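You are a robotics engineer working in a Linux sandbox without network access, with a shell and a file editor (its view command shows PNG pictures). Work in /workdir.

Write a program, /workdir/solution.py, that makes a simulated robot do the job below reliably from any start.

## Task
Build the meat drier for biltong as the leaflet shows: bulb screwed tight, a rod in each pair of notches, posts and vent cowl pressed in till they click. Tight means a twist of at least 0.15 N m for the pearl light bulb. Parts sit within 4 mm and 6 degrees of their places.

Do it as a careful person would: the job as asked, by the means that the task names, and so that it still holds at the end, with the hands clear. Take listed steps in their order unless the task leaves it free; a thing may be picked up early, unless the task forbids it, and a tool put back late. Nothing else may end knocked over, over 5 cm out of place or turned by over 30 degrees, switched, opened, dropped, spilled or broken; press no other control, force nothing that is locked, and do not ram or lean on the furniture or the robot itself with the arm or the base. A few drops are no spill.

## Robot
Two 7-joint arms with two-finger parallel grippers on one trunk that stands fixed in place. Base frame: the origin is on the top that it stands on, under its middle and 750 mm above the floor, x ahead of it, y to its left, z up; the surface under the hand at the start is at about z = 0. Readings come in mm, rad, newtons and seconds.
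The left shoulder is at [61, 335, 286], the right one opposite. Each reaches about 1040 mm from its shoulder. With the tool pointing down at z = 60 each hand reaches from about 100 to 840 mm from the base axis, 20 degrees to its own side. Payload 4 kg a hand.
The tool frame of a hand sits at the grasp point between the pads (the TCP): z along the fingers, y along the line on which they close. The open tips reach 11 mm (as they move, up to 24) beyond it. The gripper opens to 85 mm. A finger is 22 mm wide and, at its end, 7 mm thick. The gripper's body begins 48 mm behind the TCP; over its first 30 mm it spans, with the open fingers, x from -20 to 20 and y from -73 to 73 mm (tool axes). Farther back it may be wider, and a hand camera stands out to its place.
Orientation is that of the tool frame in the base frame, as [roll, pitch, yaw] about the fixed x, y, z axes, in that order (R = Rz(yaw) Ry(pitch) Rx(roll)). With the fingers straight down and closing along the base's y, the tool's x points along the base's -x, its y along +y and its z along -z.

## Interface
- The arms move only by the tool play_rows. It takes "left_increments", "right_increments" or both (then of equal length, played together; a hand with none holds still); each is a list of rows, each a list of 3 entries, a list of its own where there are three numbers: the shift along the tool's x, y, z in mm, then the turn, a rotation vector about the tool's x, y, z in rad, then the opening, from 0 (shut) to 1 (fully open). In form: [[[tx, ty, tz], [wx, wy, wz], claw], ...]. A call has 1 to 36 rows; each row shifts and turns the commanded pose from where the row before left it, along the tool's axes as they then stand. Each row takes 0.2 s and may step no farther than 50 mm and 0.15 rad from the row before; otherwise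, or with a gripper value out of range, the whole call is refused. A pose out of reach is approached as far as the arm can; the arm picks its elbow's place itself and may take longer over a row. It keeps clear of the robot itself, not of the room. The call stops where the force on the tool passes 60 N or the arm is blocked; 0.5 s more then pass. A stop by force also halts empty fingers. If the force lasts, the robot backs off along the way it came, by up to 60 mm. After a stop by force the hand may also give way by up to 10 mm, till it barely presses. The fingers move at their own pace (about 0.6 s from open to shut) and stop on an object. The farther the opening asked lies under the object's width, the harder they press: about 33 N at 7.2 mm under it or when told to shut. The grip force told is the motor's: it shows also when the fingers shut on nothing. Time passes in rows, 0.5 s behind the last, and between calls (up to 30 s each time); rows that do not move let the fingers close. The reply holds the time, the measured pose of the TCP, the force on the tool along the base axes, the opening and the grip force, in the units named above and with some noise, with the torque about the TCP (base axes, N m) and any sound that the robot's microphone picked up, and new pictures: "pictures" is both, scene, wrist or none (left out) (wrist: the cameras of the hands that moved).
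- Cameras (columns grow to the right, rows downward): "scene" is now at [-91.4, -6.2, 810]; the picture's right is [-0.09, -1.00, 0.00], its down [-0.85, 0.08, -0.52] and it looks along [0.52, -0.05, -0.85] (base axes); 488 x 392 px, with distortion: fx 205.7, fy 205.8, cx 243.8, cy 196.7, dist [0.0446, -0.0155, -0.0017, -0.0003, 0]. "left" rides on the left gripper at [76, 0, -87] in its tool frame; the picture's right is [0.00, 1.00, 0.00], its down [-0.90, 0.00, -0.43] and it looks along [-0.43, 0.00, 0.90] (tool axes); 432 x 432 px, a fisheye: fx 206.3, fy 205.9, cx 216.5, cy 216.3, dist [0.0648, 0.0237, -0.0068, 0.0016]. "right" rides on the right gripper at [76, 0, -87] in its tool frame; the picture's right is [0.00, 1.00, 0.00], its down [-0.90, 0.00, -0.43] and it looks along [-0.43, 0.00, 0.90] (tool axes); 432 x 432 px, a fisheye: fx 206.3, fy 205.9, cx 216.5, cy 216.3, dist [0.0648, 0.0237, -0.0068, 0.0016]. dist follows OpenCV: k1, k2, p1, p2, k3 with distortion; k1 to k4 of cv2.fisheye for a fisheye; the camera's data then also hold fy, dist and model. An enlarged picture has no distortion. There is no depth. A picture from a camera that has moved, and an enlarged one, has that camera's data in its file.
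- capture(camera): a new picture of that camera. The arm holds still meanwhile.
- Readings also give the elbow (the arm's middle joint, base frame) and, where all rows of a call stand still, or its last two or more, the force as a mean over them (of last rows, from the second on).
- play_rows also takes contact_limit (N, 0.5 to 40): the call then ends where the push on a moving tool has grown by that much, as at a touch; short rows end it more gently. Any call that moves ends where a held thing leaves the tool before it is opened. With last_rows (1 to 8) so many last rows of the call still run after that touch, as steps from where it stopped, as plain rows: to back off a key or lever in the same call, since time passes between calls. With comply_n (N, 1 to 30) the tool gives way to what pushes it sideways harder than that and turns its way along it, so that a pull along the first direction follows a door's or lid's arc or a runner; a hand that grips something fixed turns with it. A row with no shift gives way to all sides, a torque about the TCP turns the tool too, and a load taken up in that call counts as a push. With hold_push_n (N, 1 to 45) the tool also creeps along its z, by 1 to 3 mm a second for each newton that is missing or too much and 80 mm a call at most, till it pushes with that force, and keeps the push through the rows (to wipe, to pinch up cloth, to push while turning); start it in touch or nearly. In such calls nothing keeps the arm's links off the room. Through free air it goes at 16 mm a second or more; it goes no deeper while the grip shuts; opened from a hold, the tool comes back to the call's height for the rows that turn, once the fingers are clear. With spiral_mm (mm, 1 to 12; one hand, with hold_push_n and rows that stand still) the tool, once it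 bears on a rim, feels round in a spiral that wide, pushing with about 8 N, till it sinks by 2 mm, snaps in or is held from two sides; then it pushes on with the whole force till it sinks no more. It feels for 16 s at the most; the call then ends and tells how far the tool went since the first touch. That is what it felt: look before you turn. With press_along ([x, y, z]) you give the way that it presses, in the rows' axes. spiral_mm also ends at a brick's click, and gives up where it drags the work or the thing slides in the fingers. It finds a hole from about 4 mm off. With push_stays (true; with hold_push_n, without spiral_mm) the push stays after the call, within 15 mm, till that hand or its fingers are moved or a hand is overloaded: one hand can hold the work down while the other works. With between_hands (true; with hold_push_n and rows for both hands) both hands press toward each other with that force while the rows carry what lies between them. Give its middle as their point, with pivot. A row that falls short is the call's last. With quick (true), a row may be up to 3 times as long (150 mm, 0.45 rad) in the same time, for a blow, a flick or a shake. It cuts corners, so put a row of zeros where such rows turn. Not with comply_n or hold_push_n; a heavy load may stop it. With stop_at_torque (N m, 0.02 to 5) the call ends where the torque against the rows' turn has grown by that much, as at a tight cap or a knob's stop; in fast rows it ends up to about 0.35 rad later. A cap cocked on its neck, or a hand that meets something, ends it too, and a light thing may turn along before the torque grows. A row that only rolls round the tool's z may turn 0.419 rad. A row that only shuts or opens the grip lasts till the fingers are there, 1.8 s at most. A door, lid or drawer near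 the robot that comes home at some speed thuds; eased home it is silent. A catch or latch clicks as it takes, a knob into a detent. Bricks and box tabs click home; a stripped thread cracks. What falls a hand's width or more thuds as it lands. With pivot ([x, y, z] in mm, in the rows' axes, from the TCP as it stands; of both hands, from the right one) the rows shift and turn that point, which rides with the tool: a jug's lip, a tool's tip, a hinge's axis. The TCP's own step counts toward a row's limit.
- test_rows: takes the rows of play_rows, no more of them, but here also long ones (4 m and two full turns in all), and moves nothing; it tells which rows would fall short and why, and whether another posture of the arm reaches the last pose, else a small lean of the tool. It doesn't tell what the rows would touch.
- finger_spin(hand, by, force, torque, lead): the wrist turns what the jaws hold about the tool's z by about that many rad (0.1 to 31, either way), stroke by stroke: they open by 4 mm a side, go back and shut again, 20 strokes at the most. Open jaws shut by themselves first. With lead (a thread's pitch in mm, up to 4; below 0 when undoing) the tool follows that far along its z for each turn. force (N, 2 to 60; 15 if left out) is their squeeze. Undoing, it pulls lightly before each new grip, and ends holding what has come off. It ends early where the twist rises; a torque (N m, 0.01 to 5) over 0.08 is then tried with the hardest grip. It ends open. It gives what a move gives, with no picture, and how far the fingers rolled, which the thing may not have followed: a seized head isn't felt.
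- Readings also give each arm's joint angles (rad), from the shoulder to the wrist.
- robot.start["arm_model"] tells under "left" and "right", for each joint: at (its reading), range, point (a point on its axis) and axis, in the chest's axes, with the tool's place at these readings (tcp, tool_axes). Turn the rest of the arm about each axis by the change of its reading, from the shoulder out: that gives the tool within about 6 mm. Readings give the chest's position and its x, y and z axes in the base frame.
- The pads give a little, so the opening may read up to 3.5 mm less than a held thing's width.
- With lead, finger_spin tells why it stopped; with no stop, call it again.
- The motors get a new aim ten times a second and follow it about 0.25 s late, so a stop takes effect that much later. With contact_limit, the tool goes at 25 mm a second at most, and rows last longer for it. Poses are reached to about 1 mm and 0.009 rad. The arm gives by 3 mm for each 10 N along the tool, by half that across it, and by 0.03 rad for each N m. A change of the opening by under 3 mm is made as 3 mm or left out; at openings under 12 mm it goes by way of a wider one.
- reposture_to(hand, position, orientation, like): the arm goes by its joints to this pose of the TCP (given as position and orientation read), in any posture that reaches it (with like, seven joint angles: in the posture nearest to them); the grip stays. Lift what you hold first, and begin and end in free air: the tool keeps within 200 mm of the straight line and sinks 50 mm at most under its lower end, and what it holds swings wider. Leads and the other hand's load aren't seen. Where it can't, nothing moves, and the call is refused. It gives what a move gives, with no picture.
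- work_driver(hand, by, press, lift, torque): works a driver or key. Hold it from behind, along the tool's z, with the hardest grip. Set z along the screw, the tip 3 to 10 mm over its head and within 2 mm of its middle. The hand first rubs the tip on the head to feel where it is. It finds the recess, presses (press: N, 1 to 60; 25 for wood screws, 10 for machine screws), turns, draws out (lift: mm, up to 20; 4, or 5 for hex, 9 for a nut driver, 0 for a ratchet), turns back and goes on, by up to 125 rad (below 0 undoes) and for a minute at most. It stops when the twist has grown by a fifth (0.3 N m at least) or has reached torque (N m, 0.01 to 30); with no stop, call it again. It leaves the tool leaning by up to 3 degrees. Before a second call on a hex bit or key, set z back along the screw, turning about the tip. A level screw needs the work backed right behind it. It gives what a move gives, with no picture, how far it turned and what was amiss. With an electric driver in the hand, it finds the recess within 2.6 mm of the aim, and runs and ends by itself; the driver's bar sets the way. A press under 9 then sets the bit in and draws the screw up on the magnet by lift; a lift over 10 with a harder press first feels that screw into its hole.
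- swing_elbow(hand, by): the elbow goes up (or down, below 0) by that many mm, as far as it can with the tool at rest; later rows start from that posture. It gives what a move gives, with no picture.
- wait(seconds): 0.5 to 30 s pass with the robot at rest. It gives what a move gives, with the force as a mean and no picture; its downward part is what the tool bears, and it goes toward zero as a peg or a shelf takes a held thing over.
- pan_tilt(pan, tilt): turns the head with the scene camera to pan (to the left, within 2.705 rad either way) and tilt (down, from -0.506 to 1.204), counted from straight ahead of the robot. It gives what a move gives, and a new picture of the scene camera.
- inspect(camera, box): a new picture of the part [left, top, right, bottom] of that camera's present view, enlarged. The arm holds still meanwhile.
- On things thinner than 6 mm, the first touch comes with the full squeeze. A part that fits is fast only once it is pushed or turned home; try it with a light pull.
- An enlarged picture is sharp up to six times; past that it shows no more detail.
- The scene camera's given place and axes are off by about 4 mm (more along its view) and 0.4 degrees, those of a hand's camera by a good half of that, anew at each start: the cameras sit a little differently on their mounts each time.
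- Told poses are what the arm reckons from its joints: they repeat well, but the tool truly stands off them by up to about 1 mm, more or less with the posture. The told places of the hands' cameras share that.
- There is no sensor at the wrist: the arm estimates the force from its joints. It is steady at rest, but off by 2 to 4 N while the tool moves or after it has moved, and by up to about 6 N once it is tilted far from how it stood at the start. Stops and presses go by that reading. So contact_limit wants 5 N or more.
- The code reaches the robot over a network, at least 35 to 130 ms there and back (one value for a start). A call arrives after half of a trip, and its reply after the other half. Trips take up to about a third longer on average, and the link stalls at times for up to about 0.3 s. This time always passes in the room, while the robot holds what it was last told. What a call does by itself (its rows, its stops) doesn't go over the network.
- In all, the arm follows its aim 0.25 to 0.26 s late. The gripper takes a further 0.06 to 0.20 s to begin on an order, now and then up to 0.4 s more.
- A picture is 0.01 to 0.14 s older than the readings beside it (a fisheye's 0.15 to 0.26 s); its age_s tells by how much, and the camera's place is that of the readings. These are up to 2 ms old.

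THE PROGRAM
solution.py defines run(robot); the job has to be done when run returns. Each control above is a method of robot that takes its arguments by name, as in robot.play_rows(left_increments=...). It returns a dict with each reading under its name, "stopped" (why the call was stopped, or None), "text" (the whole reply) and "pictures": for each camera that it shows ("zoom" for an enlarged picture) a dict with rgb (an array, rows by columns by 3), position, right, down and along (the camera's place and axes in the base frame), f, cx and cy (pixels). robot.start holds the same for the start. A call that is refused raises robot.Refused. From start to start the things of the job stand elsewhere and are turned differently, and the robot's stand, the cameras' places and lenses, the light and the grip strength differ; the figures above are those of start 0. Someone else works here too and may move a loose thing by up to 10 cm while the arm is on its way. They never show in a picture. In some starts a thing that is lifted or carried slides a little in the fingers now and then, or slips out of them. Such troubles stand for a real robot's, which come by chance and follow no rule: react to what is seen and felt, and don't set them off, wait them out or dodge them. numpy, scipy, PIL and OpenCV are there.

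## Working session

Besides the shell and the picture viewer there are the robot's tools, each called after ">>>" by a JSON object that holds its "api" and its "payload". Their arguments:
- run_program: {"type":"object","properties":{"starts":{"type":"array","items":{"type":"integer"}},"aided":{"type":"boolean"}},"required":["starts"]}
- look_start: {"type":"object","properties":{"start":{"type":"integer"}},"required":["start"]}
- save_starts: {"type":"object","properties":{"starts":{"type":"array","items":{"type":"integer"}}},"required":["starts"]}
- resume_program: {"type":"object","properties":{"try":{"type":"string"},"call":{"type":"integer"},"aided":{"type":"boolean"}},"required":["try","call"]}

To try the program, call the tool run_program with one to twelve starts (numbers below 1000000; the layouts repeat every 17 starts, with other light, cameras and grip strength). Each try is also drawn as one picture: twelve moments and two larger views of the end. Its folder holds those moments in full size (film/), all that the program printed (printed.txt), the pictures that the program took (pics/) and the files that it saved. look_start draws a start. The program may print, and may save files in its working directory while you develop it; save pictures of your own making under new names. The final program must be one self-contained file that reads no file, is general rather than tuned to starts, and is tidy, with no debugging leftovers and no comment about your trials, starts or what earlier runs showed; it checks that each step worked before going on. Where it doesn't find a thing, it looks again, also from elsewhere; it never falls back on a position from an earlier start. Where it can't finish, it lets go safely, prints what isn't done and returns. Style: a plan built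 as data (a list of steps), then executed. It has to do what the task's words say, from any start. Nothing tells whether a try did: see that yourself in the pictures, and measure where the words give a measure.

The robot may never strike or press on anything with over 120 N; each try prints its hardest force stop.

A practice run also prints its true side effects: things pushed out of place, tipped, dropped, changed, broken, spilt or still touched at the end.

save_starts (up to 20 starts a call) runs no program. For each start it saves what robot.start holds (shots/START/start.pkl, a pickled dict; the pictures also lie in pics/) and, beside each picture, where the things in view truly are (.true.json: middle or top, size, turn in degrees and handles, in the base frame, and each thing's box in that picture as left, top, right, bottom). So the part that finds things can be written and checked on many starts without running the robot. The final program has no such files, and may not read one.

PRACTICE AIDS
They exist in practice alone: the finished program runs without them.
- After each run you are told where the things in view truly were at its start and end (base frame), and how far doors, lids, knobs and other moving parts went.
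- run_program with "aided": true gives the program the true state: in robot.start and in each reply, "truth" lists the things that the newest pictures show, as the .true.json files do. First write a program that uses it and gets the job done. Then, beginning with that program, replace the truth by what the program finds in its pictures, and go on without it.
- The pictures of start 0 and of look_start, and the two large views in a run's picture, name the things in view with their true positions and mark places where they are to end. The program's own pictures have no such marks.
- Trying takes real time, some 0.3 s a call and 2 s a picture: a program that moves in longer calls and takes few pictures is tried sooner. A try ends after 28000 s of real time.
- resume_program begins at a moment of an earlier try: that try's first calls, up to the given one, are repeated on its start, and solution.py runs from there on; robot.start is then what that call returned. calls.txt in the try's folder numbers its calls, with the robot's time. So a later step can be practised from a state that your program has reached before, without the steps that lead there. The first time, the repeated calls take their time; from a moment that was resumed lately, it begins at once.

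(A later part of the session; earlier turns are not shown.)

```bash
cd /workdir && cat src/b_shapes.py src/c_kinds.py
```

```text
# ---------------------------------------------------------------- shapes

def block(low, high, step=4):
    """Points on the faces of a box."""
    points = lattice(*(spread(a, b, step) if b > a else [a] for a, b in zip(low, high)))
    return points[np.any(np.isclose(points, low) | np.isclose(points, high), axis=1)]


def corners(low, high):
    return lattice(*zip(low, high))


def circle(radius, z, count=32):
    t = np.arange(count) * 2 * np.pi / count
    return np.column_stack([radius * np.cos(t), radius * np.sin(t), np.full(count, z)])


def oblong(half_x, half_y, z, x=0, y=0):
    return np.array([[x + a * half_x, y + b * half_y, z] for a, b in ((1, 1), (-1, 1), (-1, -1), (1, -1))])


def lathe(profile, step=None):
    """Points on the surface that a profile of (radius, z) sweeps; with a step, filled in between."""
    profile = np.array(profile, float)
    if step:
        profile = np.vstack([a + (b - a) * spread(0, 1, step / np.linalg.norm(b - a))[:, None]
                             for a, b in zip(profile, profile[1:])])
    return np.vstack([circle(radius, z, 40) for radius, z in profile])


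def pieces(starts, ends, step=8):
    """Lines cut into short pieces, as an array of (start, end)."""
    counts = np.ceil(np.linalg.norm(ends - starts, axis=1) / step + 1e-6).astype(int)
    line = np.repeat(np.arange(len(counts)), counts)
    part = np.arange(len(line)) - np.repeat(np.cumsum(counts) - counts, counts)
    way = (ends - starts)[line] / counts[line, None]
    first = starts[line] + way * part[:, None]
    return np.stack([first, first + way], axis=1)


def mark(points, facing=Z, closed=True):
    """A line that shows from the side that it faces, as an array of (start, end, facing)."""
    points = np.array(points, float)
    cut = pieces(points, np.roll(points, -1, 0)) if closed else pieces(points[:-1], points[1:])
    return np.concatenate([cut, np.broadcast_to(facing, (len(cut), 1, 3))], axis=1)


class Shape:
    """What shows of a thing: the outline of its convex hulls, its marks, and the colour at some spots."""

    def __init__(self, hulls=(), marks=(), colour=None, spots=()):
        self.hulls, self.colour, self.spots = hulls, colour, np.array(spots, float)
        self.marks = np.concatenate(marks) if marks else np.zeros((0, 3, 3))
        points = np.vstack([*hulls, self.marks[:, 0]])
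        self.middle = (points.min(0) + points.max(0)) / 2
        self.radius = np.linalg.norm(points - self.middle, axis=1).max()

    def lines(self, eye):
        """The short pieces of edge that show from a point."""
        shown = [self.marks[np.einsum('ij,ij->i', eye - self.marks[:, 0], self.marks[:, 2]) >= 0, :2]]
        axes = turn(swing(Z, self.middle - eye + 1e-6))[:3, :3]

        def flat(points):
            local = (points - eye) @ axes
            return (1000 * local[:, :2] / np.maximum(local[:, 2:], 1)).astype(np.float32)

        rims = [hull[cv2.convexHull(flat(hull), returnPoints=False)[:, 0]] for hull in self.hulls]
        for rim in rims:
            cut = pieces(rim, np.roll(rim, -1, 0))
            for other in (flat(r) for r in rims if r is not rim):
                cut = cut[[cv2.pointPolygonTest(other, p, False) < 0 for p in flat(cut.mean(1)).tolist()]]
            shown.append(cut)
        return np.concatenate(shown)

    def sample(self, picture, pose, count):
        """Points spread evenly along the edges in a picture, their normals there, and the length shown in px."""
        cut = self.lines(apply(inverse(pose), picture.eye))
        cut = cut[picture.shows(apply(pose, cut.mean(1)))]
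        run = np.diff(picture.project(apply(pose, cut)), axis=1)[:, 0]
        length = np.linalg.norm(run, axis=1)
        total = length.sum()
        if total < 12:
            return None
        along = (np.arange(count) + .5) * total / count
        index = np.searchsorted(np.cumsum(length), along)
        part = 1 - (np.cumsum(length)[index] - along) / length[index]
        points = cut[index, 0] + (cut[index, 1] - cut[index, 0]) * part[:, None]
        return points, unit(run[index]) @ np.array([[0., 1], [-1, 0]]), total


def hand_boxes(width):
    """The hand at an opening, as boxes (pose, half sizes) in the tool frame."""
    def link(a, b, half_x, half_thick):
        (ya, za), (yb, zb) = a, b
        pose = moved(turn(X * np.degrees(np.arctan2(ya - yb, zb - za))), (0, (ya + yb) / 2, (za + zb) / 2))
        return pose, np.array([half_x, half_thick, np.hypot(ya - yb, za - zb) / 2])

    half, tip = width / 2, finger_tip(width)
    elbow = np.interp(width, (0, 40, 85), (56, 62, 63)), np.interp(width, (0, 40, 85), (-61, -73, -87))
    boxes = [(shift(0, 0, -63), np.array([20, 30, 15])), (shift(0, 0, -108), np.array([37, 42, 32])),
             (shift(76, 0, -100) @ turn(Y * -25), np.array([18, 20, 14]))]
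    for side in (1, -1):
        for a, b, half_x, half_thick in (((half + 3.6, tip), (half + 3.6, tip - 38), 11, 3.6),
                                         ((half + 6, tip - 22), (half + 26, tip - 52), 13, 6),
                                         ((half + 26, tip - 47), elbow, 13, 6),
                                         ((half + 8, tip - 40), (14, -77), 19.5, 6.5)):
            boxes.append(link((side * a[0], a[1]), (side * b[0], b[1]), half_x, half_thick))
    return boxes


def finger_tip(width):
    """How far the finger tips reach beyond the TCP at an opening."""
    return np.sqrt(57.5 ** 2 - (width / 2 - 5.7) ** 2) - 33


@cache
def hand_points(width):
    boxes = hand_boxes(width) + [(shift(40, 0, -125), np.array([40, 20, 12]))]
    return np.vstack([apply(pose, block(-half, half, 7 if half[1] < 7 else 16)) for pose, half in boxes]
                     + [circle(48, z, 16) for z in range(-140, -340, -25)])


# The board's and the base's frames lie in the middle of their top faces, the bulb's in the middle of its
# globe, the rod's in its middle, and those of all other parts in the middle of their undersides.
BOARD_HALF, BOARD_THICK = (440, 170), 12
STANDS = [(x, -125) for x in (230, 286, 342, 398)]
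END_RACKS, PANE_RACKS = [(225, 60), (280, 60)], [(340, 60), (400, 60)]
CRADLES = [(0, y) for y in (-61, -103, -145)]
BLOCKS = ([(x, y, 16, 16, 24) for x, y in STANDS] + [(x + a, y, 4, 9, 18) for x, y in CRADLES for a in (-73, 73)]
          + [(x + a, y + side * b, 3, 12, 15) for racks, b in ((END_RACKS, 35.5), (PANE_RACKS, 56))
             for x, y in racks for a in (-5, 5) for side in (-1, 1)])
BASE_HALF, BASE_THICK = (112, 82), 28
HOLES = [(x, y) for x in (-90, 90) for y in (-60, 60)]
HOLE_DEPTH, POST_LENGTH, PANEL_HEIGHT, NOTCH_DEPTH = 18, 218, 198, 24
LID_LEVEL = 191.5
NOTCHES = (-30, 0, 30)
GLOBE = [(22.5 * np.sin(t), 22.5 * np.cos(t)) for t in np.radians(np.arange(0, 181, 12))]
GLASS = GLOBE[:11] + [(13.2, -24)]
CAP = [(13, -24), (13, -42), (7, -47.5)]
GUARD = [(28.3, 0), (28.3, 86), (27.2, 89.5), (0, 94)]
COWL_HEAD = [(27.5, 9), (28, 22), (26, 25.3), (20, 28.3), (11, 30.3), (0, 31)]
COWL_STEM = [(19, 0), (20.5, 9)]


def checker(z, x=0, y=0):
    """The pattern on a post's top."""
    return [mark(oblong(4, 4, z, x, y))] + [mark(oblong(2.55, 2.55, z, x + a, y + b))
                                            for a in (-6.55, 6.55) for b in (-6.55, 6.55)]


def panel_marks(half, notches):
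    top = [(half, PANEL_HEIGHT)]
    for x in notches[::-1]:
        side = [(8.5, PANEL_HEIGHT), (4.5, PANEL_HEIGHT - 7), (4.5, PANEL_HEIGHT - NOTCH_DEPTH)]
        top += [(x + a, z) for a, z in side] + [(x - a, z) for a, z in side[::-1]]
    top += [(-half, PANEL_HEIGHT)]
    marks = []
    for y in (-1.5, 1.5):
        marks.append(mark([(x, y, z) for x, z in top + [(-half, 8), (3 - half, 0), (half - 3, 0), (half, 8)]], Y * y))
        for x in (-half, half):
            marks.append(mark([(x, y, 8), (x, y, PANEL_HEIGHT)], X * x, closed=False))
    flats = [(a, b) for (a, za), (b, zb) in zip(top, top[1:]) if za == zb == PANEL_HEIGHT]
    return marks + [mark(oblong((a - b) / 2, 1.5, PANEL_HEIGHT, (a + b) / 2)) for a, b in flats]


BOARD = Shape(marks=[mark(oblong(*BOARD_HALF, 0))])
LEAFLET_CORNERS = np.array([(-210, -75, 4), (210, -75, 4), (210, 76, 265), (-210, 76, 265)])
LEAFLET = Shape(marks=[mark(LEAFLET_CORNERS, np.zeros(3))], colour='pale',
                spots=[(x, -75 + 151 * t, 4 + 261 * t) for x in (-205, -70, 70, 205) for t in (.02, .5, .98)])
HOLDER_MARKS = [mark(circle(19.1, 28)), mark(circle(14.7, 28))]
HOLDER = Shape(marks=HOLDER_MARKS, colour='pale', spots=circle(16.7, 28, 8))
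BASE = Shape(marks=[mark(oblong(*BASE_HALF, 0))] + [mark(oblong(10.55, 10.55, 0, x, y)) for x, y in HOLES],
             colour='wood', spots=oblong(60, 55, 0))
BASE_AND_HOLDER = Shape(marks=[BASE.marks] + HOLDER_MARKS)
FRAME = Shape(marks=[m for x, y in HOLES for m in checker(POST_LENGTH - HOLE_DEPTH, x, y)])
RING = Shape(marks=[mark(circle(20.3, 14.5)), mark(circle(15, 14.5))], colour='wood', spots=circle(17.6, 14.5, 8))
BALL = Shape([lathe(GLOBE)], colour='pale', spots=np.vstack([circle(14, 0, 8), [(0, 0, 0)]]))
BULB = Shape([lathe(GLASS), lathe(CAP)], colour='pale', spots=circle(12, 0, 6))
GUARD_SHAPE = Shape([lathe(GUARD)], [mark(circle(27.2, 89.5))], 'grey', circle(14, 92, 6))
POST = Shape([corners((-10, -10, 0), (10, 10, POST_LENGTH - 5))], checker(POST_LENGTH))
END_PANEL = Shape(marks=panel_marks(55, NOTCHES), colour='pale',
                  spots=[(x, 0, PANEL_HEIGHT - 3) for x in (-46, -15, 15, 46)])
PANE = Shape(marks=panel_marks(85, ()))
ROD = Shape([lathe([(4, -102), (4, 102)])], [mark(circle(4, z, 12), np.zeros(3)) for z in (-102, 102) * 3],
            'brown', Z * spread(-98, 98, 28)[:, None])
COLLAR_MARKS = [mark(circle(27, 33)), mark(circle(21.5, 33))]
COLLAR = Shape(marks=COLLAR_MARKS, colour='wood', spots=circle(40, 20, 8))
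LID = Shape(marks=COLLAR_MARKS + [mark(oblong(*BASE_HALF, 16.6))], colour='wood', spots=oblong(95, 65, 16.6))
TOP = Shape(marks=[LID.marks + np.array([[1], [1], [0]]) * Z * LID_LEVEL])
COWL = Shape([lathe(COWL_HEAD), lathe(COWL_STEM)], colour='red', spots=circle(17, 22, 8))


# ---------------------------------------------------------------- matching shapes to pictures

def rate(shape, pose, pictures, blur, turns=None, shifts=np.zeros((1, 3)), count=100):
    """How well a shape matches the pictures, from about 0 to 1, after each of some small turns and shifts."""
    total, weight, hue = 0, 25, 0
    for picture in pictures:
        sample = shape.sample(picture, pose, count)
        if sample is None:
            continue
        points, normals, length = sample

        def pixels(local):
            world = apply(pose, local)
            return picture.project((world if turns is None else world @ turns.transpose(0, 2, 1)) + shifts[:, None])

        edges = picture.edges(blur * picture.scale(apply(pose, points.mean(0))))
        match = (picture.at(edges, pixels(points)) * (normals @ (1, -1j)) ** 2).real.mean(1)
        if shape.colour:
            spots = shape.spots[picture.shows(apply(pose, shape.spots))]
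            if len(spots):
                match *= .3 + .7 * picture.at(picture.likeness(shape.colour), pixels(spots)).mean(1)
        share = min(length, 100 + length / 4)
        total, weight = total + match * share, weight + share
    return total / weight + np.zeros(len(shifts))


def quality(shape, pose, pictures, blur=.5):
    return rate(shape, pose, pictures, blur, count=200)[0]


def narrow(shape, pose, pictures, doubt, pivot=None, rounds=8, finest=.4):
    """The best pose near a guess, by a random search that narrows down.

    doubt holds the likely shifts and turns along the axes of pivot (by default level, at the shape's middle)."""
    pivot = frame(apply(pose, shape.middle)) if pivot is None else pivot
    random = np.random.default_rng(0)
    axes, root = pivot[:3, :3], np.diag(np.array(doubt, float))
    for _ in range(rounds):
        steps = random.standard_normal((300, 6)) @ root
        steps[0] = 0
        turns = Rotation.from_rotvec(np.radians(steps[:, 3:]) @ axes.T).as_matrix()
        shifts = pivot[:3, 3] + steps[:, :3] @ axes.T - turns @ pivot[:3, 3]
        sizes = np.sort(steps.std(0) * np.r_[1, 1, 1, [shape.radius / 80] * 3])
        scores = rate(shape, pose, pictures, np.clip(sizes[-2] / 2, finest, 4), turns, shifts, 80)
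        order = np.argsort(-scores)
        best = order[0]
        change = frame(shifts[best], turns[best])
        pose, pivot = change @ pose, frame(apply(change, pivot[:3, 3]), axes)
        near = steps[order[:25]] - steps[best]
        values, vectors = np.linalg.eigh(.5 * near.T @ near / len(near) + .1 * root.T @ root)
        root = (vectors * np.sqrt(np.maximum(values, 0))).T
    return pose


def trace(picture, pixels, normals, reach):
    """The offset along each normal to the clearest edge nearby, and that edge's weight."""
    offsets = np.arange(-np.ceil(reach) - 2, np.ceil(reach) + 2.1, .5)
    tangents = normals @ np.array([[0., -1], [1, 0]])
    profile = 0
    for along in (-3, -1.5, 0, 1.5, 3):
        at = ((pixels + along * tangents)[:, None] + offsets[:, None] * normals[:, None]).astype(np.float32)
        profile = profile + cv2.remap(picture.tones, at[..., 0], at[..., 1], cv2.INTER_LINEAR) / 5
    slope = np.linalg.norm(ndimage.gaussian_filter1d(profile, 1.6, axis=1, order=1), axis=2) * 2
    peaks = (slope[:, 1:-1] > slope[:, :-2]) & (slope[:, 1:-1] >= slope[:, 2:])
    merit = peaks * slope[:, 1:-1] / (slope[:, 1:-1] + .25) * np.exp(-(offsets[1:-1] / reach) ** 2)
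    row, best = np.arange(len(pixels)), merit.argmax(1) + 1
    before, peak, after = (slope[row, best + i] for i in (-1, 0, 1))
    fraction = np.clip((after - before) / (2 * (2 * peak - before - after) + 1e-9), -.5, .5)
    return offsets[best] + fraction / 2, peaks[row, best - 1] * peak ** 2 / (peak ** 2 + .15 ** 2)


def solve(shape, pictures, arrange, doubt, reach):
    """Least squares on traced edges. arrange(values) sets things up and gives the shape's pose."""
    doubt = np.array(doubt, float)
    values = np.zeros(len(doubt))
    for near in (reach, reach * .7, reach * .5, reach * .35, reach * .25):
        pose, found = arrange(values * doubt), []
        for picture in pictures:
            sample = shape.sample(picture, pose, 250)
            if sample is not None:
                points, normals, length = sample
                pixels = picture.project(apply(pose, points))
                wide = np.clip(near * picture.scale(apply(pose, points.mean(0))), 1.5, 20)
                offsets, weights = trace(picture, pixels, normals, wide)
                found.append((picture, points, normals, pixels + normals * offsets[:, None],
                              weights * min(1, length / 1500), wide / 2.5))
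        if not found:
            break

        def misses(trial):
            placed = arrange(trial * doubt)
            return np.concatenate([((picture.project(apply(placed, points)) - pixels) * normals).sum(1)
                                   for picture, points, normals, pixels, _, _ in found])

        miss = misses(values)
        slopes = np.column_stack([(misses(values + step) - miss) / 1e-3 for step in np.eye(len(doubt)) * 1e-3])
        weights = np.concatenate([f[4] for f in found])
        widths = np.concatenate([np.full(len(f[4]), f[5]) for f in found])
        step = np.zeros(len(doubt))
        for _ in range(6):
            trust = slopes.T * (weights / (1 + ((miss + slopes @ step) / widths) ** 2) / 4)
            step = -np.linalg.solve(trust @ slopes + np.eye(len(doubt)), trust @ miss + values)
        values = values + step
    return arrange(values * doubt)


def polish(shape, pose, pictures, doubt, pivot=None, reach=1.5):
    pivot = frame(apply(pose, shape.middle)) if pivot is None else pivot
    return solve(shape, pictures, lambda by: nudged(pivot, by) @ inverse(pivot) @ pose, doubt, reach)


def locate(shape, pose, pictures, doubt, pivot=None):
    """The pose of a shape near a guess, and how well it matches there."""
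    pose = polish(shape, narrow(shape, pose, pictures, doubt, pivot), pictures, doubt, pivot)
    return pose, quality(shape, pose, pictures)


def scan(shape, pictures, places, attitudes, keep, apart, blur=2.5):
    """The best matching poses, some way apart, among all places (n x 3) and attitudes (poses at the origin)."""
    _, tiles = np.unique(places[:, :2] // 90, axis=0, return_inverse=True)
    scores = np.zeros((len(places), len(attitudes)))
    for tile in range(tiles.max() + 1):
        inside = tiles.ravel() == tile
        middle = places[inside].mean(0)
        for index, attitude in enumerate(attitudes):
            pose = moved(attitude, middle)
            aim = apply(pose, shape.middle)
            near = sorted((p for p in pictures if p.shows(aim[None])[0]), key=lambda p: -p.scale(aim))[:4]
            if near:
                scores[inside, index] = rate(shape, pose, near, blur, shifts=places[inside] - middle, count=50)
    best, found = scores.max(1), []
    while len(found) < keep and best.max() > 0:
        index = best.argmax()
        found.append(moved(attitudes[scores[index].argmax()], places[index]))
        best[np.linalg.norm(places[:, :2] - places[index, :2], axis=1) < apart] = 0
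    return found


def board_in(pictures):
    """The pose of the big blue board and how well it matches; the first picture shows the whole table."""
    picture, cell = pictures[0], 15
    smooth = cv2.GaussianBlur(picture.rgb, (0, 0), 1) + 4
    blueness = np.log(smooth[..., 2] / smooth[..., 0])
    steps = np.arange(-1100, 1100, cell)
    size = tuple(2 * half // cell | 1 for half in BOARD_HALF)
    best = {cast: (-np.inf, None) for cast in (.15, .05, -.05, -.15)}
    for yaw in range(0, 180, 3):
        points = apply(upright(Z * BOARD_THICK, yaw), lattice(steps, steps, [0]))
        behind_mast = (points[:, 0] < 60) & (abs(points[:, 1]) < 130)
        near = picture.shows(points) & ~behind_mast & (np.linalg.norm(points, axis=1) < 1100)
        for cast in best:
            blue = np.clip((picture.at(blueness, picture.project(points)) - cast) / .1, 0, 1) * near
            blue = blue.reshape(len(steps), -1)
            score = 1.5 * ndimage.uniform_filter(blue, size) - ndimage.uniform_filter(blue, np.add(size, 6))
            if score.max() > best[cast][0]:
                best[cast] = score.max(), upright(points[score.argmax()], yaw)
    found = [locate(BOARD, pose, pictures, (15, 15, 0, 0, 0, 2)) for _, pose in best.values()]
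    return max(found, key=lambda f: f[1])
# ---------------------------------------------------------------- the things on the table

@dataclass(eq=False)
class Kind:
    """What is known of a kind of thing, in its own frame."""
    name: str
    shape: Shape
    body: np.ndarray            # points all over it
    sure: float                 # the quality of match from which it counts as seen
    solid: tuple = None         # the corners of a box inside it that hides what is behind
    token: Shape = None         # a bit of it that looks the same however it is turned on the table
    rests: list = field(default_factory=lambda: [np.eye(4)])    # its poses when it rests on a level top
    alike: list = field(default_factory=lambda: [np.eye(4)])    # the turns that leave it the same
    grasps: list = ()           # tool poses that hold it; the first is the one to press or screw it with
    width: float = 0            # its width between the fingers
    gap: float = 0              # how far the fingers open round it

    @property
    def round(self):
        return len(self.alike) > 4


@dataclass(eq=False)
class Thing:
    kind: Kind
    pose: np.ndarray
    seat: np.ndarray = None     # its pose in the base's frame once it is built in

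    @property
    def middle(self):
        return apply(self.pose, self.kind.shape.middle)


def grasp(centre, back, pitch=0., roll=0.):
    """The tool's pose with the pads round a centre that lies some way ahead of the TCP."""
    return shift(*centre) @ turn(Z * roll) @ turn(Y * (180 + pitch)) @ shift(0, 0, -back)


def both_ways(step, most):
    return [side * value for value in np.arange(step, most + 1, step) for side in (1, -1)]


def turns(count):
    return [turn(Z * 360 * k / count) for k in range(count)]


def tipped(degrees, height):
    return shift(0, 0, height) @ turn(Y * degrees)


def slab(half_x, half_y, low, high, x=0, y=0):
    return block((x - half_x, y - half_y, low), (x + half_x, y + half_y, high), 3)


def revolved(profile):
    """Points all over the surface that a profile sweeps."""
    points = lathe(profile, 2.5)
    return np.vstack([points, apply(turn(Z * 4.5), points)])


def panel_kind(name, shape, half, sure, solid):
    return Kind(name, shape, slab(half, 1.5, 0, PANEL_HEIGHT), sure, solid, alike=turns(2), width=3, gap=18,
                rests=[turn(X * lean) for lean in (0, 7, 14, 22)],
                grasps=[grasp((0, 0, PANEL_HEIGHT - depth), 0) for depth in (33, 20, 5)])


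BOARD_KIND = Kind('board', BOARD, np.vstack([slab(*BOARD_HALF, 0, 0)] + [slab(a, b, top, top, x, y)
                                                                         for x, y, a, b, top in BLOCKS]), .3)
LEAFLET_KIND = Kind('leaflet', LEAFLET, np.vstack([lattice(spread(-210, 210, 3), [y], [z]) for y, z in zip(
    np.r_[spread(-75, 76, 2.5), spread(76, 120, 2.5)], np.r_[spread(4, 265, 261 / 61), [265] * 19])]), .55)
RING_KIND = Kind('ring', RING, revolved([(20.3, 0), (20.3, 14.5), (15, 14.5)]), .6, token=RING, alike=turns(24))
BASE_KIND = Kind('base', BASE, np.vstack([slab(*BASE_HALF, 0, 0), revolved([(24, 0), (24, 10), (19, 28), (0, 28)])]),
                 .45, ((-110, -80, -28), (110, 80, -1)), HOLDER, [shift(0, 0, BASE_THICK)], turns(2))
BULB_KIND = Kind('bulb', BULB, revolved(GLASS + CAP), .5, token=BALL, alike=turns(24), width=45, gap=60,
                 rests=[tipped(80, 22.5), tipped(0, 47.5)],
                 grasps=[grasp((0, 0, 0), 2)] + [grasp((0, 0, 0), 7, pitch) for pitch in both_ways(7.5, 105)])
GUARD_KIND = Kind('guard', GUARD_SHAPE, revolved(GUARD), .45, ((-20, -20, 0), (20, 20, 90)), alike=turns(24),
                  width=56.6, gap=76, rests=[tipped(0, 0), tipped(90, 28.3)],
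                  grasps=[grasp((0, 0, 78), 0)] + [grasp((0, 0, 70), 4, pitch) for pitch in both_ways(15, 90)])
POST_KIND = Kind('post', POST, slab(10, 10, 0, POST_LENGTH), .3, ((-9, -9, 0), (9, 9, 212)), alike=turns(4),
                 width=20, gap=40, rests=[tipped(0, 0), tipped(90, 10)],
                 grasps=[grasp((0, 0, POST_LENGTH - 42), 0)]
                 + [grasp((0, 0, POST_LENGTH - 45), 18, pitch) for pitch in both_ways(15, 90)])
END_KIND = panel_kind('end panel', END_PANEL, 55, .3, ((-55, -1, 0), (55, 1, 174)))
PANE_KIND = panel_kind('pane', PANE, 85, .15, None)
ROD_KIND = Kind('rod', ROD, revolved([(4, -102), (4, 102)])[::3], .35, width=8, gap=18, rests=[tipped(90, 4)],
                alike=[a @ b for a in turns(24) for b in (np.eye(4), turn(X * 180))],
                grasps=[grasp((0, 0, along), back, 90) for along in (0, 35, -35) for back in (13, 21.5)])
LID_KIND = Kind('lid', LID, np.vstack([slab(*BASE_HALF, 0, 16.6), revolved([(27, 17), (27, 33), (0, 33)])]), .45,
                ((-110, -80, 1), (110, 80, 15)), COLLAR, alike=turns(2), width=54, gap=74,
                grasps=[grasp((0, 0, 25), 13.5, pitch, roll) for pitch in (0, 10, -10) for roll in range(0, 180, 30)])
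COWL_KIND = Kind('cowl', COWL, revolved(COWL_STEM + COWL_HEAD), .5, alike=turns(24), width=56, gap=76,
                 rests=[tipped(0, 0), tipped(25, 3)],
                 grasps=[grasp((0, 0, 15.5), 13)] + [grasp((0, 0, 15.5), 12, pitch) for pitch in both_ways(10, 60)])

# What the board's stands, racks and cradles are made to hold, in the board's frame.
STOCK = ([(POST_KIND, shift(*place)) for place in STANDS] + [(END_KIND, upright((*place, 0), 90)) for place in END_RACKS]
         + [(PANE_KIND, upright((*place, 0), 90)) for place in PANE_RACKS]
         + [(ROD_KIND, shift(*place) @ tipped(90, 16)) for place in CRADLES])


def levelled(kind, pose):
    """The pose of a round thing that is tipped, rolled about its axis so that its y lies level."""
    if not kind.round or abs(pose[2, 2]) > .995:
        return pose
    y = unit(np.cross(Z, pose[:3, 2]))
    return frame(pose[:3, 3], np.column_stack([np.cross(y, pose[:3, 2]), y, pose[:3, 2]]))


def nearest_alike(kind, pose, other):
    """The pose that is the same as pose for this kind and the least turned from other."""
    return max((pose @ same for same in kind.alike), key=lambda p: np.trace(p[:3, :3].T @ other[:3, :3]))


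def offset(kind, pose, goal):
    """How far a thing's middle is off a goal, as a vector, and by how much its axis is tipped."""
    goal = nearest_alike(kind, goal, pose)
    return apply(pose, kind.shape.middle) - apply(goal, kind.shape.middle), angle(pose[:3, 2], goal[:3, 2])
```

```bash
cd /workdir && cat src/d_relief.py src/e_mover.py src/f_seeker.py
```

```text
# ---------------------------------------------------------------- room to move

MAST = np.vstack([revolved([(0, z), (50, z)]) + X * -z / 9 for z in range(60, 800, 100)])


class Relief:
    """The height of everything on the table, on a grid, with things widened by each of some margins."""
    CELL, CORNER, SIZE = 2, np.array([-700, -1400]), np.array([1100, 1300])
    MARGINS = {2: np.inf, 5: 3, 9: 1, 15: .3}       # with what it costs to come that near

    def __init__(self, things, least=0):
        points = np.vstack([MAST] + [apply(thing.pose, thing.kind.body) for thing in things])
        points = points[np.argsort(points[:, 2])]
        height = np.zeros(self.SIZE, np.float32)
        height[tuple(self.cells(points).T)] = points[:, 2]
        height = cv2.morphologyEx(np.maximum(height, least), cv2.MORPH_CLOSE, np.ones((3, 3)))
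        self.grown = {margin: cv2.dilate(height, cv2.getStructuringElement(cv2.MORPH_ELLIPSE, (margin | 1,) * 2))
                      for margin in self.MARGINS}

    def cells(self, points):
        return np.clip(np.rint((points[..., :2] - self.CORNER) / self.CELL).astype(int), 0, self.SIZE - 1)

    def height(self, points, margin=2):
        return self.grown[margin][tuple(self.cells(points).T)]

    def gap(self, points, margin):
        """How far the points stay above everything."""
        return (points[:, 2] - self.height(points, margin)).min()

    def crowding(self, points):
        cells = tuple(self.cells(points).T)
        return next((cost for margin, cost in self.MARGINS.items()
                     if (points[:, 2] - self.grown[margin][cells]).min() < 1.2), 0)

    def floor(self, cloud, first, count, margin):
        """How low the origin of a cloud of points can go, on a grid of four cells that begins at a point."""
        cloud = cloud[np.argsort(cloud[:, 2])]
        steps, lowest = np.unique(np.rint(cloud[:, :2] / (2 * self.CELL)).astype(int), axis=0, return_index=True)
        floor = np.full(count, -np.inf, np.float32)
        for (i, j), z in zip(2 * steps + self.cells(first), cloud[lowest, 2].tolist()):
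            np.maximum(floor, self.grown[margin][i:i + 4 * count[0]:4, j:j + 4 * count[1]:4] - z, out=floor)
        return floor


def route(arm, relief, board, cloud, goal, loaded):
    """The legs of a free way for a cloud of points in the tool frame, from where the arm is to a goal.

    A load is kept low and over the board. The hand turns at one place on the way. A leg ends after each climb."""
    step, ends, start = 4 * relief.CELL, (arm.aim, goal), arm.aim[:3, 3]
    margin, clearance, lowest = (9, 12, -np.inf) if loaded else (15, 15, min(start[2], goal[2, 3]))
    low = np.floor((np.minimum(start, goal[:3, 3]) - 180 - start)[:2] / step)
    count = (np.ceil((np.maximum(start, goal[:3, 3]) + 180 - start)[:2] / step) - low + 1).astype(int)
    places = lattice(*(start[k] + step * (low[k] + np.arange(count[k])) for k in (0, 1)), [0])
    attitudes = [p[:3, :3] for p in [arm.aim] + arm.between(arm.aim, goal, np.inf, 6)]
    clouds = cloud @ attitudes[0].T, cloud @ attitudes[-1].T, np.vstack([cloud @ a.T for a in attitudes])
    levels = np.maximum([relief.floor(c, places[0], count, margin) + clearance for c in clouds], lowest)

    outside = np.maximum(abs(apply(inverse(board), places)[:, :2]) - BOARD_HALF + 50, 0).max(1).reshape(count)
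    prices = []
    for level, end in zip(levels, ends):
        wrists = places + Z * level.reshape(-1, 1) + arm.wrist(end) - end[:3, 3]
        prices.append(1 + outside / 25 + (level - level.min()) / 25 + 200 * ~arm.spans(wrists).reshape(count)
                      + np.minimum(ndimage.maximum_filter(level, 5) - level, 60) / 30)
    prices, heights = np.ravel(prices), levels[:2].ravel()
    nodes = np.arange(prices.size).reshape(2, *count)
    pairs = [(nodes[:, 1:], nodes[:, :-1], step), (nodes[..., 1:], nodes[..., :-1], step),
             (nodes[:, 1:, 1:], nodes[:, :-1, :-1], step * 2 ** .5),
             (nodes[:, 1:, :-1], nodes[:, :-1, 1:], step * 2 ** .5), (nodes[0], nodes[1], 10)]
    weights = [(prices[a] + prices[b]) / 2 * (length + abs(heights[a] - heights[b]) / 2) for a, b, length in pairs]
    weights[-1] += 8 * (levels[2] - levels[:2].max(0))
    links = tuple(np.concatenate([pair[k].ravel() for pair in pairs]) for k in (0, 1))
    graph = sparse.csr_matrix((np.concatenate([w.ravel() for w in weights]), links), (prices.size,) * 2)
    first, last = (nodes[k][tuple((np.rint((end[:2, 3] - start[:2]) / step) - low).astype(int))]
                   for k, end in enumerate(ends))
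    onward = dijkstra(graph, directed=False, indices=last, return_predecessors=True)[1]
    path = [first]
    while path[-1] != last:
        path.append(onward[path[-1]])
    layers, spots = np.divmod(path, len(places))
    heights = heights[path]
    turning = np.flatnonzero(np.diff(layers))
    heights[turning] = heights[turning + 1] = levels[2].ravel()[spots[turning]]
    heights = np.maximum(heights[:-1], heights[1:])
    if not loaded:
        heights = np.minimum(np.maximum.accumulate(np.maximum(heights, start[2])),
                             np.maximum.accumulate(np.maximum(heights, goal[2, 3])[::-1])[::-1])

    legs, begin, z = [[]], 0, start[2]
    while begin < len(heights):
        end = begin + 1
        while end < len(heights) and layers[end + 1] == layers[end] == layers[begin] \
                and np.ptp(heights[begin:end + 1]) < 10:
            end += 1
        level = heights[begin:end].max()
        line = places[spots[begin:end + 1], None, :2].astype(np.float32)
        line = np.vstack([line[0], cv2.approxPolyDP(line, 4, False)[1:-1, 0], line[-1]])
        legs[-1].append(frame((*line[0], level), ends[layers[begin]][:3, :3]))
        if level > z + 10:
            legs.append([])
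        legs[-1] += [frame((*xy, level), ends[layers[end]][:3, :3]) for xy in line[1:]]
        begin, z = end, level
    legs[-1] += [frame((*goal[:2, 3], max(z, goal[2, 3])), goal[:3, :3]), goal]
    return legs
# ---------------------------------------------------------------- moving among the things

class Mover:
    """Moves the right hand, and what it holds, among the things that are known."""

    def __init__(self, robot):
        self.robot, self.arm = robot, Arm(robot, 'right')
        self.things, self.board, self.base = [], None, None
        self.unseen = 275           # the height up to which things may stand that have not been found yet
        self.held, self.grip, self.grip_width = None, None, 0

    def get_ready(self):
        """Puts the left arm out of the way and the right one high, elbow up, beside the scene camera's view."""
        left = Arm(self.robot, 'left')
        for arm in (left, self.arm):
            arm.go(moved(arm.aim, Z * (390 - arm.aim[2, 3])))
        left.reposture(hand_pose((330, 520, 390), -20), left.reply['left_joint angles'])
        self.arm.reposture(hand_pose((420, -250, 400), -135), (.1, .3, -.4, 1.3, .1, 1.6, .4))

    def relief(self, without=None):
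        return Relief([thing for thing in self.things if thing not in (without, self.held)], self.unseen)

    def move(self, *goals, **options):
        """Moves through the goals; returns whether a touch ended the move."""
        stopped = self.arm.go(*goals, **options)
        if self.held:
            self.held.pose = self.arm.pose @ self.grip
            if self.arm.width < self.grip_width - 1.5 or 'left the tool' in str(stopped):
                lost, self.held = self.held, None
                raise Trouble(f'the {lost.kind.name} slipped out of the fingers')
        if stopped and not {'contact_limit', 'hold_push_n'} & set(options):
            raise Trouble(f'the arm was stopped: {stopped}')
        return bool(stopped)

    def travel(self, goal):
        """Takes the empty hand to a pose."""
        relief, cloud = self.relief(), hand_points(round(self.arm.opening))
        way = [goal]
        if any(relief.gap(apply(pose, cloud), 15) < 12 for pose in self.arm.between(self.arm.aim, goal, 12, 5)):
            way = sum(route(self.arm, relief, self.board.pose, cloud, goal, False), [])
        self.move(*way, step=40, arc=8, rest=1)

    def room(self, relief, pose, opening):
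        """What it costs to have the hand at a pose: infinite where it can't be."""
        if pose[2, 2] > -.25 or not self.arm.reaches(pose):
            return np.inf
        wrist, elbow = self.arm.wrist(pose), self.arm.elbow(pose)
        forearm = (wrist + spread(0, .8, .1)[:, None, None] * (elbow - wrist) + circle(40, -50, 8)).reshape(-1, 3)
        return relief.crowding(np.vstack([apply(pose, hand_points(round(opening))), forearm]))
# ---------------------------------------------------------------- looking for the things

class Seeker(Mover):
    """Takes pictures and finds the things in them."""

    def __init__(self, robot):
        super().__init__(robot)
        self.lenses = {camera: Picture(robot.start['pictures'][camera], np.zeros(6)) for camera in ('scene', 'right')}
        self.hand_camera = inverse(self.arm.pose) @ self.lenses['right'].told

    def take(self, points=None, camera='right'):
        """A new picture, enlarged to the part that holds the points."""
        arm, lens = self.arm, self.lenses[camera]
        self.lenses['right'].told = arm.pose @ self.hand_camera
        pixels = np.array([(0, 0), lens.size]) if points is None else lens.project(points)
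        low, high = np.clip([pixels.min(0) - 5, pixels.max(0) + 5], 0, lens.size)
        half = max(*(high - low), 64) / 2
        if half < 150:
            middle = np.clip((low + high) / 2, half, lens.size - half)
            box = np.rint(np.r_[middle - half, middle + half]).astype(int).tolist()
            data = self.robot.inspect(camera=camera, box=box)['pictures']['zoom']
        else:
            data = self.robot.capture(camera=camera)['pictures'][camera]
        boxes = [(arm.pose @ pose, size) for pose, size in hand_boxes(np.clip(arm.width, 0, 85))]
        joints = arm.pose[:3, 3] - 140 * arm.pose[:3, 2], arm.wrist(arm.pose), arm.reply['right_elbow'], arm.shoulder
        for a, b in zip(joints, joints[1:]):
            boxes.append((moved(turn(swing(Z, b - a + 1e-6)), (a + b) / 2), np.array([45, 45, np.linalg.norm(b - a) / 2])))
        return Picture(data, lens.mount, boxes)

    def shade(self, pictures, thing):
        """Tells the pictures which other things may hide a thing."""
        solids = [(other.pose, np.array(other.kind.solid)) for other in self.things
                  if other.kind.solid and other is not thing]
        for picture in pictures:
            picture.boxes = picture.arm_boxes + [(pose @ shift(*ends.mean(0)), (ends[1] - ends[0]) / 2)
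                                                 for pose, ends in solids]

    def fit(self, thing, pictures, doubt, pose=None, pivot=None, shape=None):
        self.shade(pictures, thing)
        return locate(shape or thing.kind.shape, thing.pose if pose is None else pose, pictures, doubt, pivot)

    def view(self, target, distance, side=(0, 0, 0), yaw=None, thing=None):
        """Takes the hand's camera to where it sees a point from above, and from as far to one side as can be."""
        relief, arm, options = self.relief(), self.arm, []
        hiding = self.relief(without=thing)
        yaw = arm.split(arm.aim)[0] if yaw is None else yaw
        inward = unit((arm.shoulder - target) * (1, 1, 0))
        for bend, far in itertools.product((0, .25, .5, .9, -.4), (1, .8, 1.25, 1.6)):
            way = unit(Z + side + inward * bend)
            line = target + way * spread(.2, 1, .02)[:, None] * distance * far
            cost = 4 * abs(bend) + 4 * abs(np.log(far)) + 3 * (hiding.gap(line, 5) < 0)
            for turned, share in itertools.product(range(-180, 180, 30), (0, .5, 1)):
                lean = swing(Z, way) * share
                pose = hand_pose((0, 0, 0), yaw + turned, lean)
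                x, y, z = -way @ pose[:3, :3]
                askew = np.hypot(np.degrees(np.arctan2(x, z)) / 10, np.degrees(np.arctan2(y, z)) / 25)
                pose = moved(pose, line[-1] - apply(pose, self.hand_camera[:3, 3]))
                if askew < 2.2:
                    options.append((cost + askew ** 2 / 2 + np.linalg.norm(lean) / 30
                                    + abs(arm.split(pose)[0] - yaw) / 90, pose))
        for _, pose in sorted(options, key=lambda option: option[0]):
            if self.room(relief, pose, arm.opening) == 0 and relief.gap(apply(pose, hand_points(round(arm.opening))), 15) > 20:
                return self.travel(pose)
        raise Trouble('there is no place to look from')

    def views(self, target, radius, count, thing=None, first=90):
        """Pictures of what lies round a point, from some sides."""
        pictures = []
        for azimuth in self.arm.bearing(target) + first + np.arange(count) * 360 / count:
            self.view(target, max(250, 110 + 2 * radius), .36 * turn(Z * azimuth)[:3, 0], thing=thing)
            eye = apply(self.arm.pose, self.hand_camera[:3, 3])
            pictures.append(self.take(apply(moved(turn(swing(Z, eye - target)), target), circle(radius, 0))))
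        return pictures

    def survey(self, yaw):
        """Wide and enlarged pictures from along the whole board."""
        wide, enlarged = [], []
        for x in spread(-340, 340, 170):
            self.view(apply(self.board.pose, X * x), 470, yaw=yaw)
            wide.append(self.take())
            enlarged += [self.take(apply(self.board.pose, oblong(135, 130, 0, x * 1.08, y))) for y in (-100, 120)]
        return wide, enlarged

    def calibrate(self, pictures):
        """Works out how the hand's camera really sits on its mount, from views of the base."""
        mount = self.lenses['right'].mount
        pose = upright((*self.base.pose[:2, 3], BOARD_THICK + BASE_THICK), heading(self.base.pose))

        def arrange(values):
            mount[:] = values[6:]
            return nudged(pose, values[:6])

        self.base.pose = solve(BASE_AND_HOLDER, pictures, arrange, (3, 3, .05, .02, .02, 1, 2, 2, 2, .3, .3, .3), 6)

    def sight_in(self, picture, shape, pose, doubt):
        """Corrects the scene camera's pose so that it shows a shape where the hand's camera has found it."""
        self.shade([picture], self.base)
        seen, match = locate(shape, pose, [picture], np.array([4, 4, 6, .4, .4, .4]) * doubt, picture.pose)
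        if match > .3:
            change = inverse(picture.told) @ pose @ inverse(seen) @ picture.pose
            picture.mount[:] = np.r_[change[:3, 3], turn_of(change)]

    def candidates(self, thing, pictures, middle, half):
        """Poses that a thing may have in an oblong round a pose, for one way of resting after another."""
        kind = thing.kind
        step = max(3, (kind.token or kind.shape).radius / 22)
        places = apply(middle, lattice(*(spread(-h, h, step) for h in half), [0]))
        places[:, 2] = Relief([t for t in (self.board, self.base) if t and t is not thing]).height(places)
        yaws = turns(round(np.clip(kind.shape.radius / 2.2, 16, 48)))
        for rest in kind.rests:
            self.shade(pictures, thing)
            attitudes = [rest] if kind.round and rest[2, 2] > .99 else [yaw @ rest for yaw in yaws]
            if not kind.token:
                yield scan(kind.shape, pictures, places, attitudes, 5, 30, max(2.5, step * .6))
                continue
            spots = scan(kind.token, pictures, places, [frame(rest[:3, 3])], 3, 30)
            found = [narrow(kind.token, spot, pictures, (3, 3, 3, 0, 0, 0))[:3, 3] for spot in spots]
            yield [max((frame(place, attitude[:3, :3]) for attitude in attitudes),
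                       key=lambda pose: rate(kind.shape, pose, pictures, 2, count=60)[0])
                   for spot, place in zip(spots, found) if abs(place[2] - spot[2, 3]) < 13]

    def detect(self, thing, pictures, middle, half):
        """Finds a thing in pictures of an oblong round a pose; returns whether it is there."""
        kind, best = thing.kind, (None, thing.kind.sure)
        tilt = 0 if not kind.grasps else min(10, 300 / kind.shape.radius)
        for guesses in self.candidates(thing, pictures, middle, half):
            for guess in guesses:
                pose, match = self.fit(thing, pictures, (4, 4, 3, tilt, tilt, 4), guess)
                if match > best[1] and not self.taken(thing, pose):
                    best = pose, match
            if best[1] > kind.sure + .15:
                break
        if best[0] is not None:
            thing.pose = levelled(kind, best[0])
        return best[0] is not None

    def taken(self, thing, pose):
        """Whether another thing is known to be where a thing would be at a pose."""
        middle = apply(pose, thing.kind.shape.middle)
        return any(np.linalg.norm(other.middle - middle) < 12 for other in self.things if other is not thing)

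    def confirm(self, thing):
        """Looks at a thing from two sides and refines its pose; returns whether it is there."""
        shape = thing.kind.shape
        self.pictures = self.views(thing.middle, shape.radius + 20, 2, thing)
        tilt = min(6, 200 / shape.radius)
        pose, match = self.fit(thing, self.pictures, (3, 3, 3, tilt, tilt, tilt))
        if match < thing.kind.sure or self.taken(thing, pose):
            return False
        thing.pose = levelled(thing.kind, pose)
        return True

    def seek(self, thing):
        """Finds a thing that is not where it was, first nearby and then all over the board and round it."""
        near = thing.middle * (1, 1, 0) + Z * 50
        for radius, count in ((140, 3), (260, 4)):
            pictures = self.views(near, min(radius + thing.kind.shape.radius / 2, 220), count, thing, 30)
            if self.detect(thing, pictures, frame(near), (radius, radius)) and self.confirm(thing):
                return
        for yaw in (90, 180):
            wide, enlarged = self.survey(heading(self.board.pose) + yaw)
            if self.detect(thing, wide + enlarged, self.board.pose, np.add(BOARD_HALF, 170)) and self.confirm(thing):
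                return
        raise Lost(f'the {thing.kind.name} is nowhere to be seen')

    def find_board(self):
        for yaw, y in ((-135, -250), (-45, -400), (-180, 0)):
            self.move(hand_pose((420, y, 400), yaw), rest=1)
            pose, match = board_in([self.take(camera='scene'), self.take()])
            if match > BOARD_KIND.sure:
                self.board = Thing(BOARD_KIND, pose)
                return self.things.append(self.board)
        raise Lost('the board is nowhere to be seen')

    def find(self, kind, pictures, beyond):
        """Adds a thing that lies on the board or up to some way beyond it."""
        thing = Thing(kind, self.board.pose)
        if not self.detect(thing, pictures, self.board.pose, np.add(BOARD_HALF, beyond)):
            for yaw in (90, 180):
                pictures = sum(self.survey(heading(self.board.pose) + yaw), [])
                if self.detect(thing, pictures, self.board.pose, np.add(BOARD_HALF, beyond + 100)):
                    break
            else:
                raise Lost(f'the {kind.name} is nowhere to be seen')
        self.things.append(thing)
        return thing

    def find_all(self):
        """Finds the board and everything on and round it, and calibrates the cameras."""
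        self.find_board()
        wide, enlarged = self.survey(min(heading(self.board.pose) + a for a in (-360, -180) if heading(self.board.pose) + a > -260))
        self.board.pose = self.fit(self.board, wide, (8, 8, 0, 0, 0, 1))[0]
        self.base = self.find(BASE_KIND, wide + enlarged, 0)
        views = enlarged[:]
        for side, yaw in ((.45 * X, -90), (-.45 * X, -240), (.45 * Y, -170), (-.45 * Y, -20)):
            self.view(self.base.middle, 420, side, yaw + self.arm.bearing(self.base.middle) - 30)
            views.append(self.take(apply(self.base.pose, oblong(*np.add(BASE_HALF, 10), 0))))
        self.calibrate(views)
        self.board.pose = self.fit(self.board, wide + enlarged, (3, 3, 0, 0, 0, .5))[0]
        self.find(LEAFLET_KIND, wide, (160, 250))
        for kind, beyond in ((LID_KIND, 60), (GUARD_KIND, 60), (COWL_KIND, 130), (BULB_KIND, 130), (RING_KIND, 0)):
            self.find(kind, wide + enlarged, beyond)
        stocks = []
        for board in (self.board.pose, self.board.pose @ turn(Z * 180)):
            parts = [Thing(kind, board @ pose) for kind, pose in STOCK]
            found = [self.fit(part, enlarged, (2, 2, 1, 1, 1, 1)) for part in parts]
            stocks.append((sum(match for _, match in found), board, parts, found))
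        _, self.board.pose, parts, found = max(stocks, key=lambda stock: stock[0])
        for part, (pose, match) in zip(parts, found):
            part.pose = levelled(part.kind, pose) if match > part.kind.sure else part.pose
        self.things += parts
        self.unseen = 0
        for side, yaw in ((.3 * X, -60), (-.3 * X, -240)):
            self.view(self.base.middle, 200, side, yaw + self.arm.bearing(self.base.middle))
            views.append(self.take(apply(self.base.pose, oblong(*np.add(BASE_HALF, 10), 0))))
        self.calibrate(views)
```

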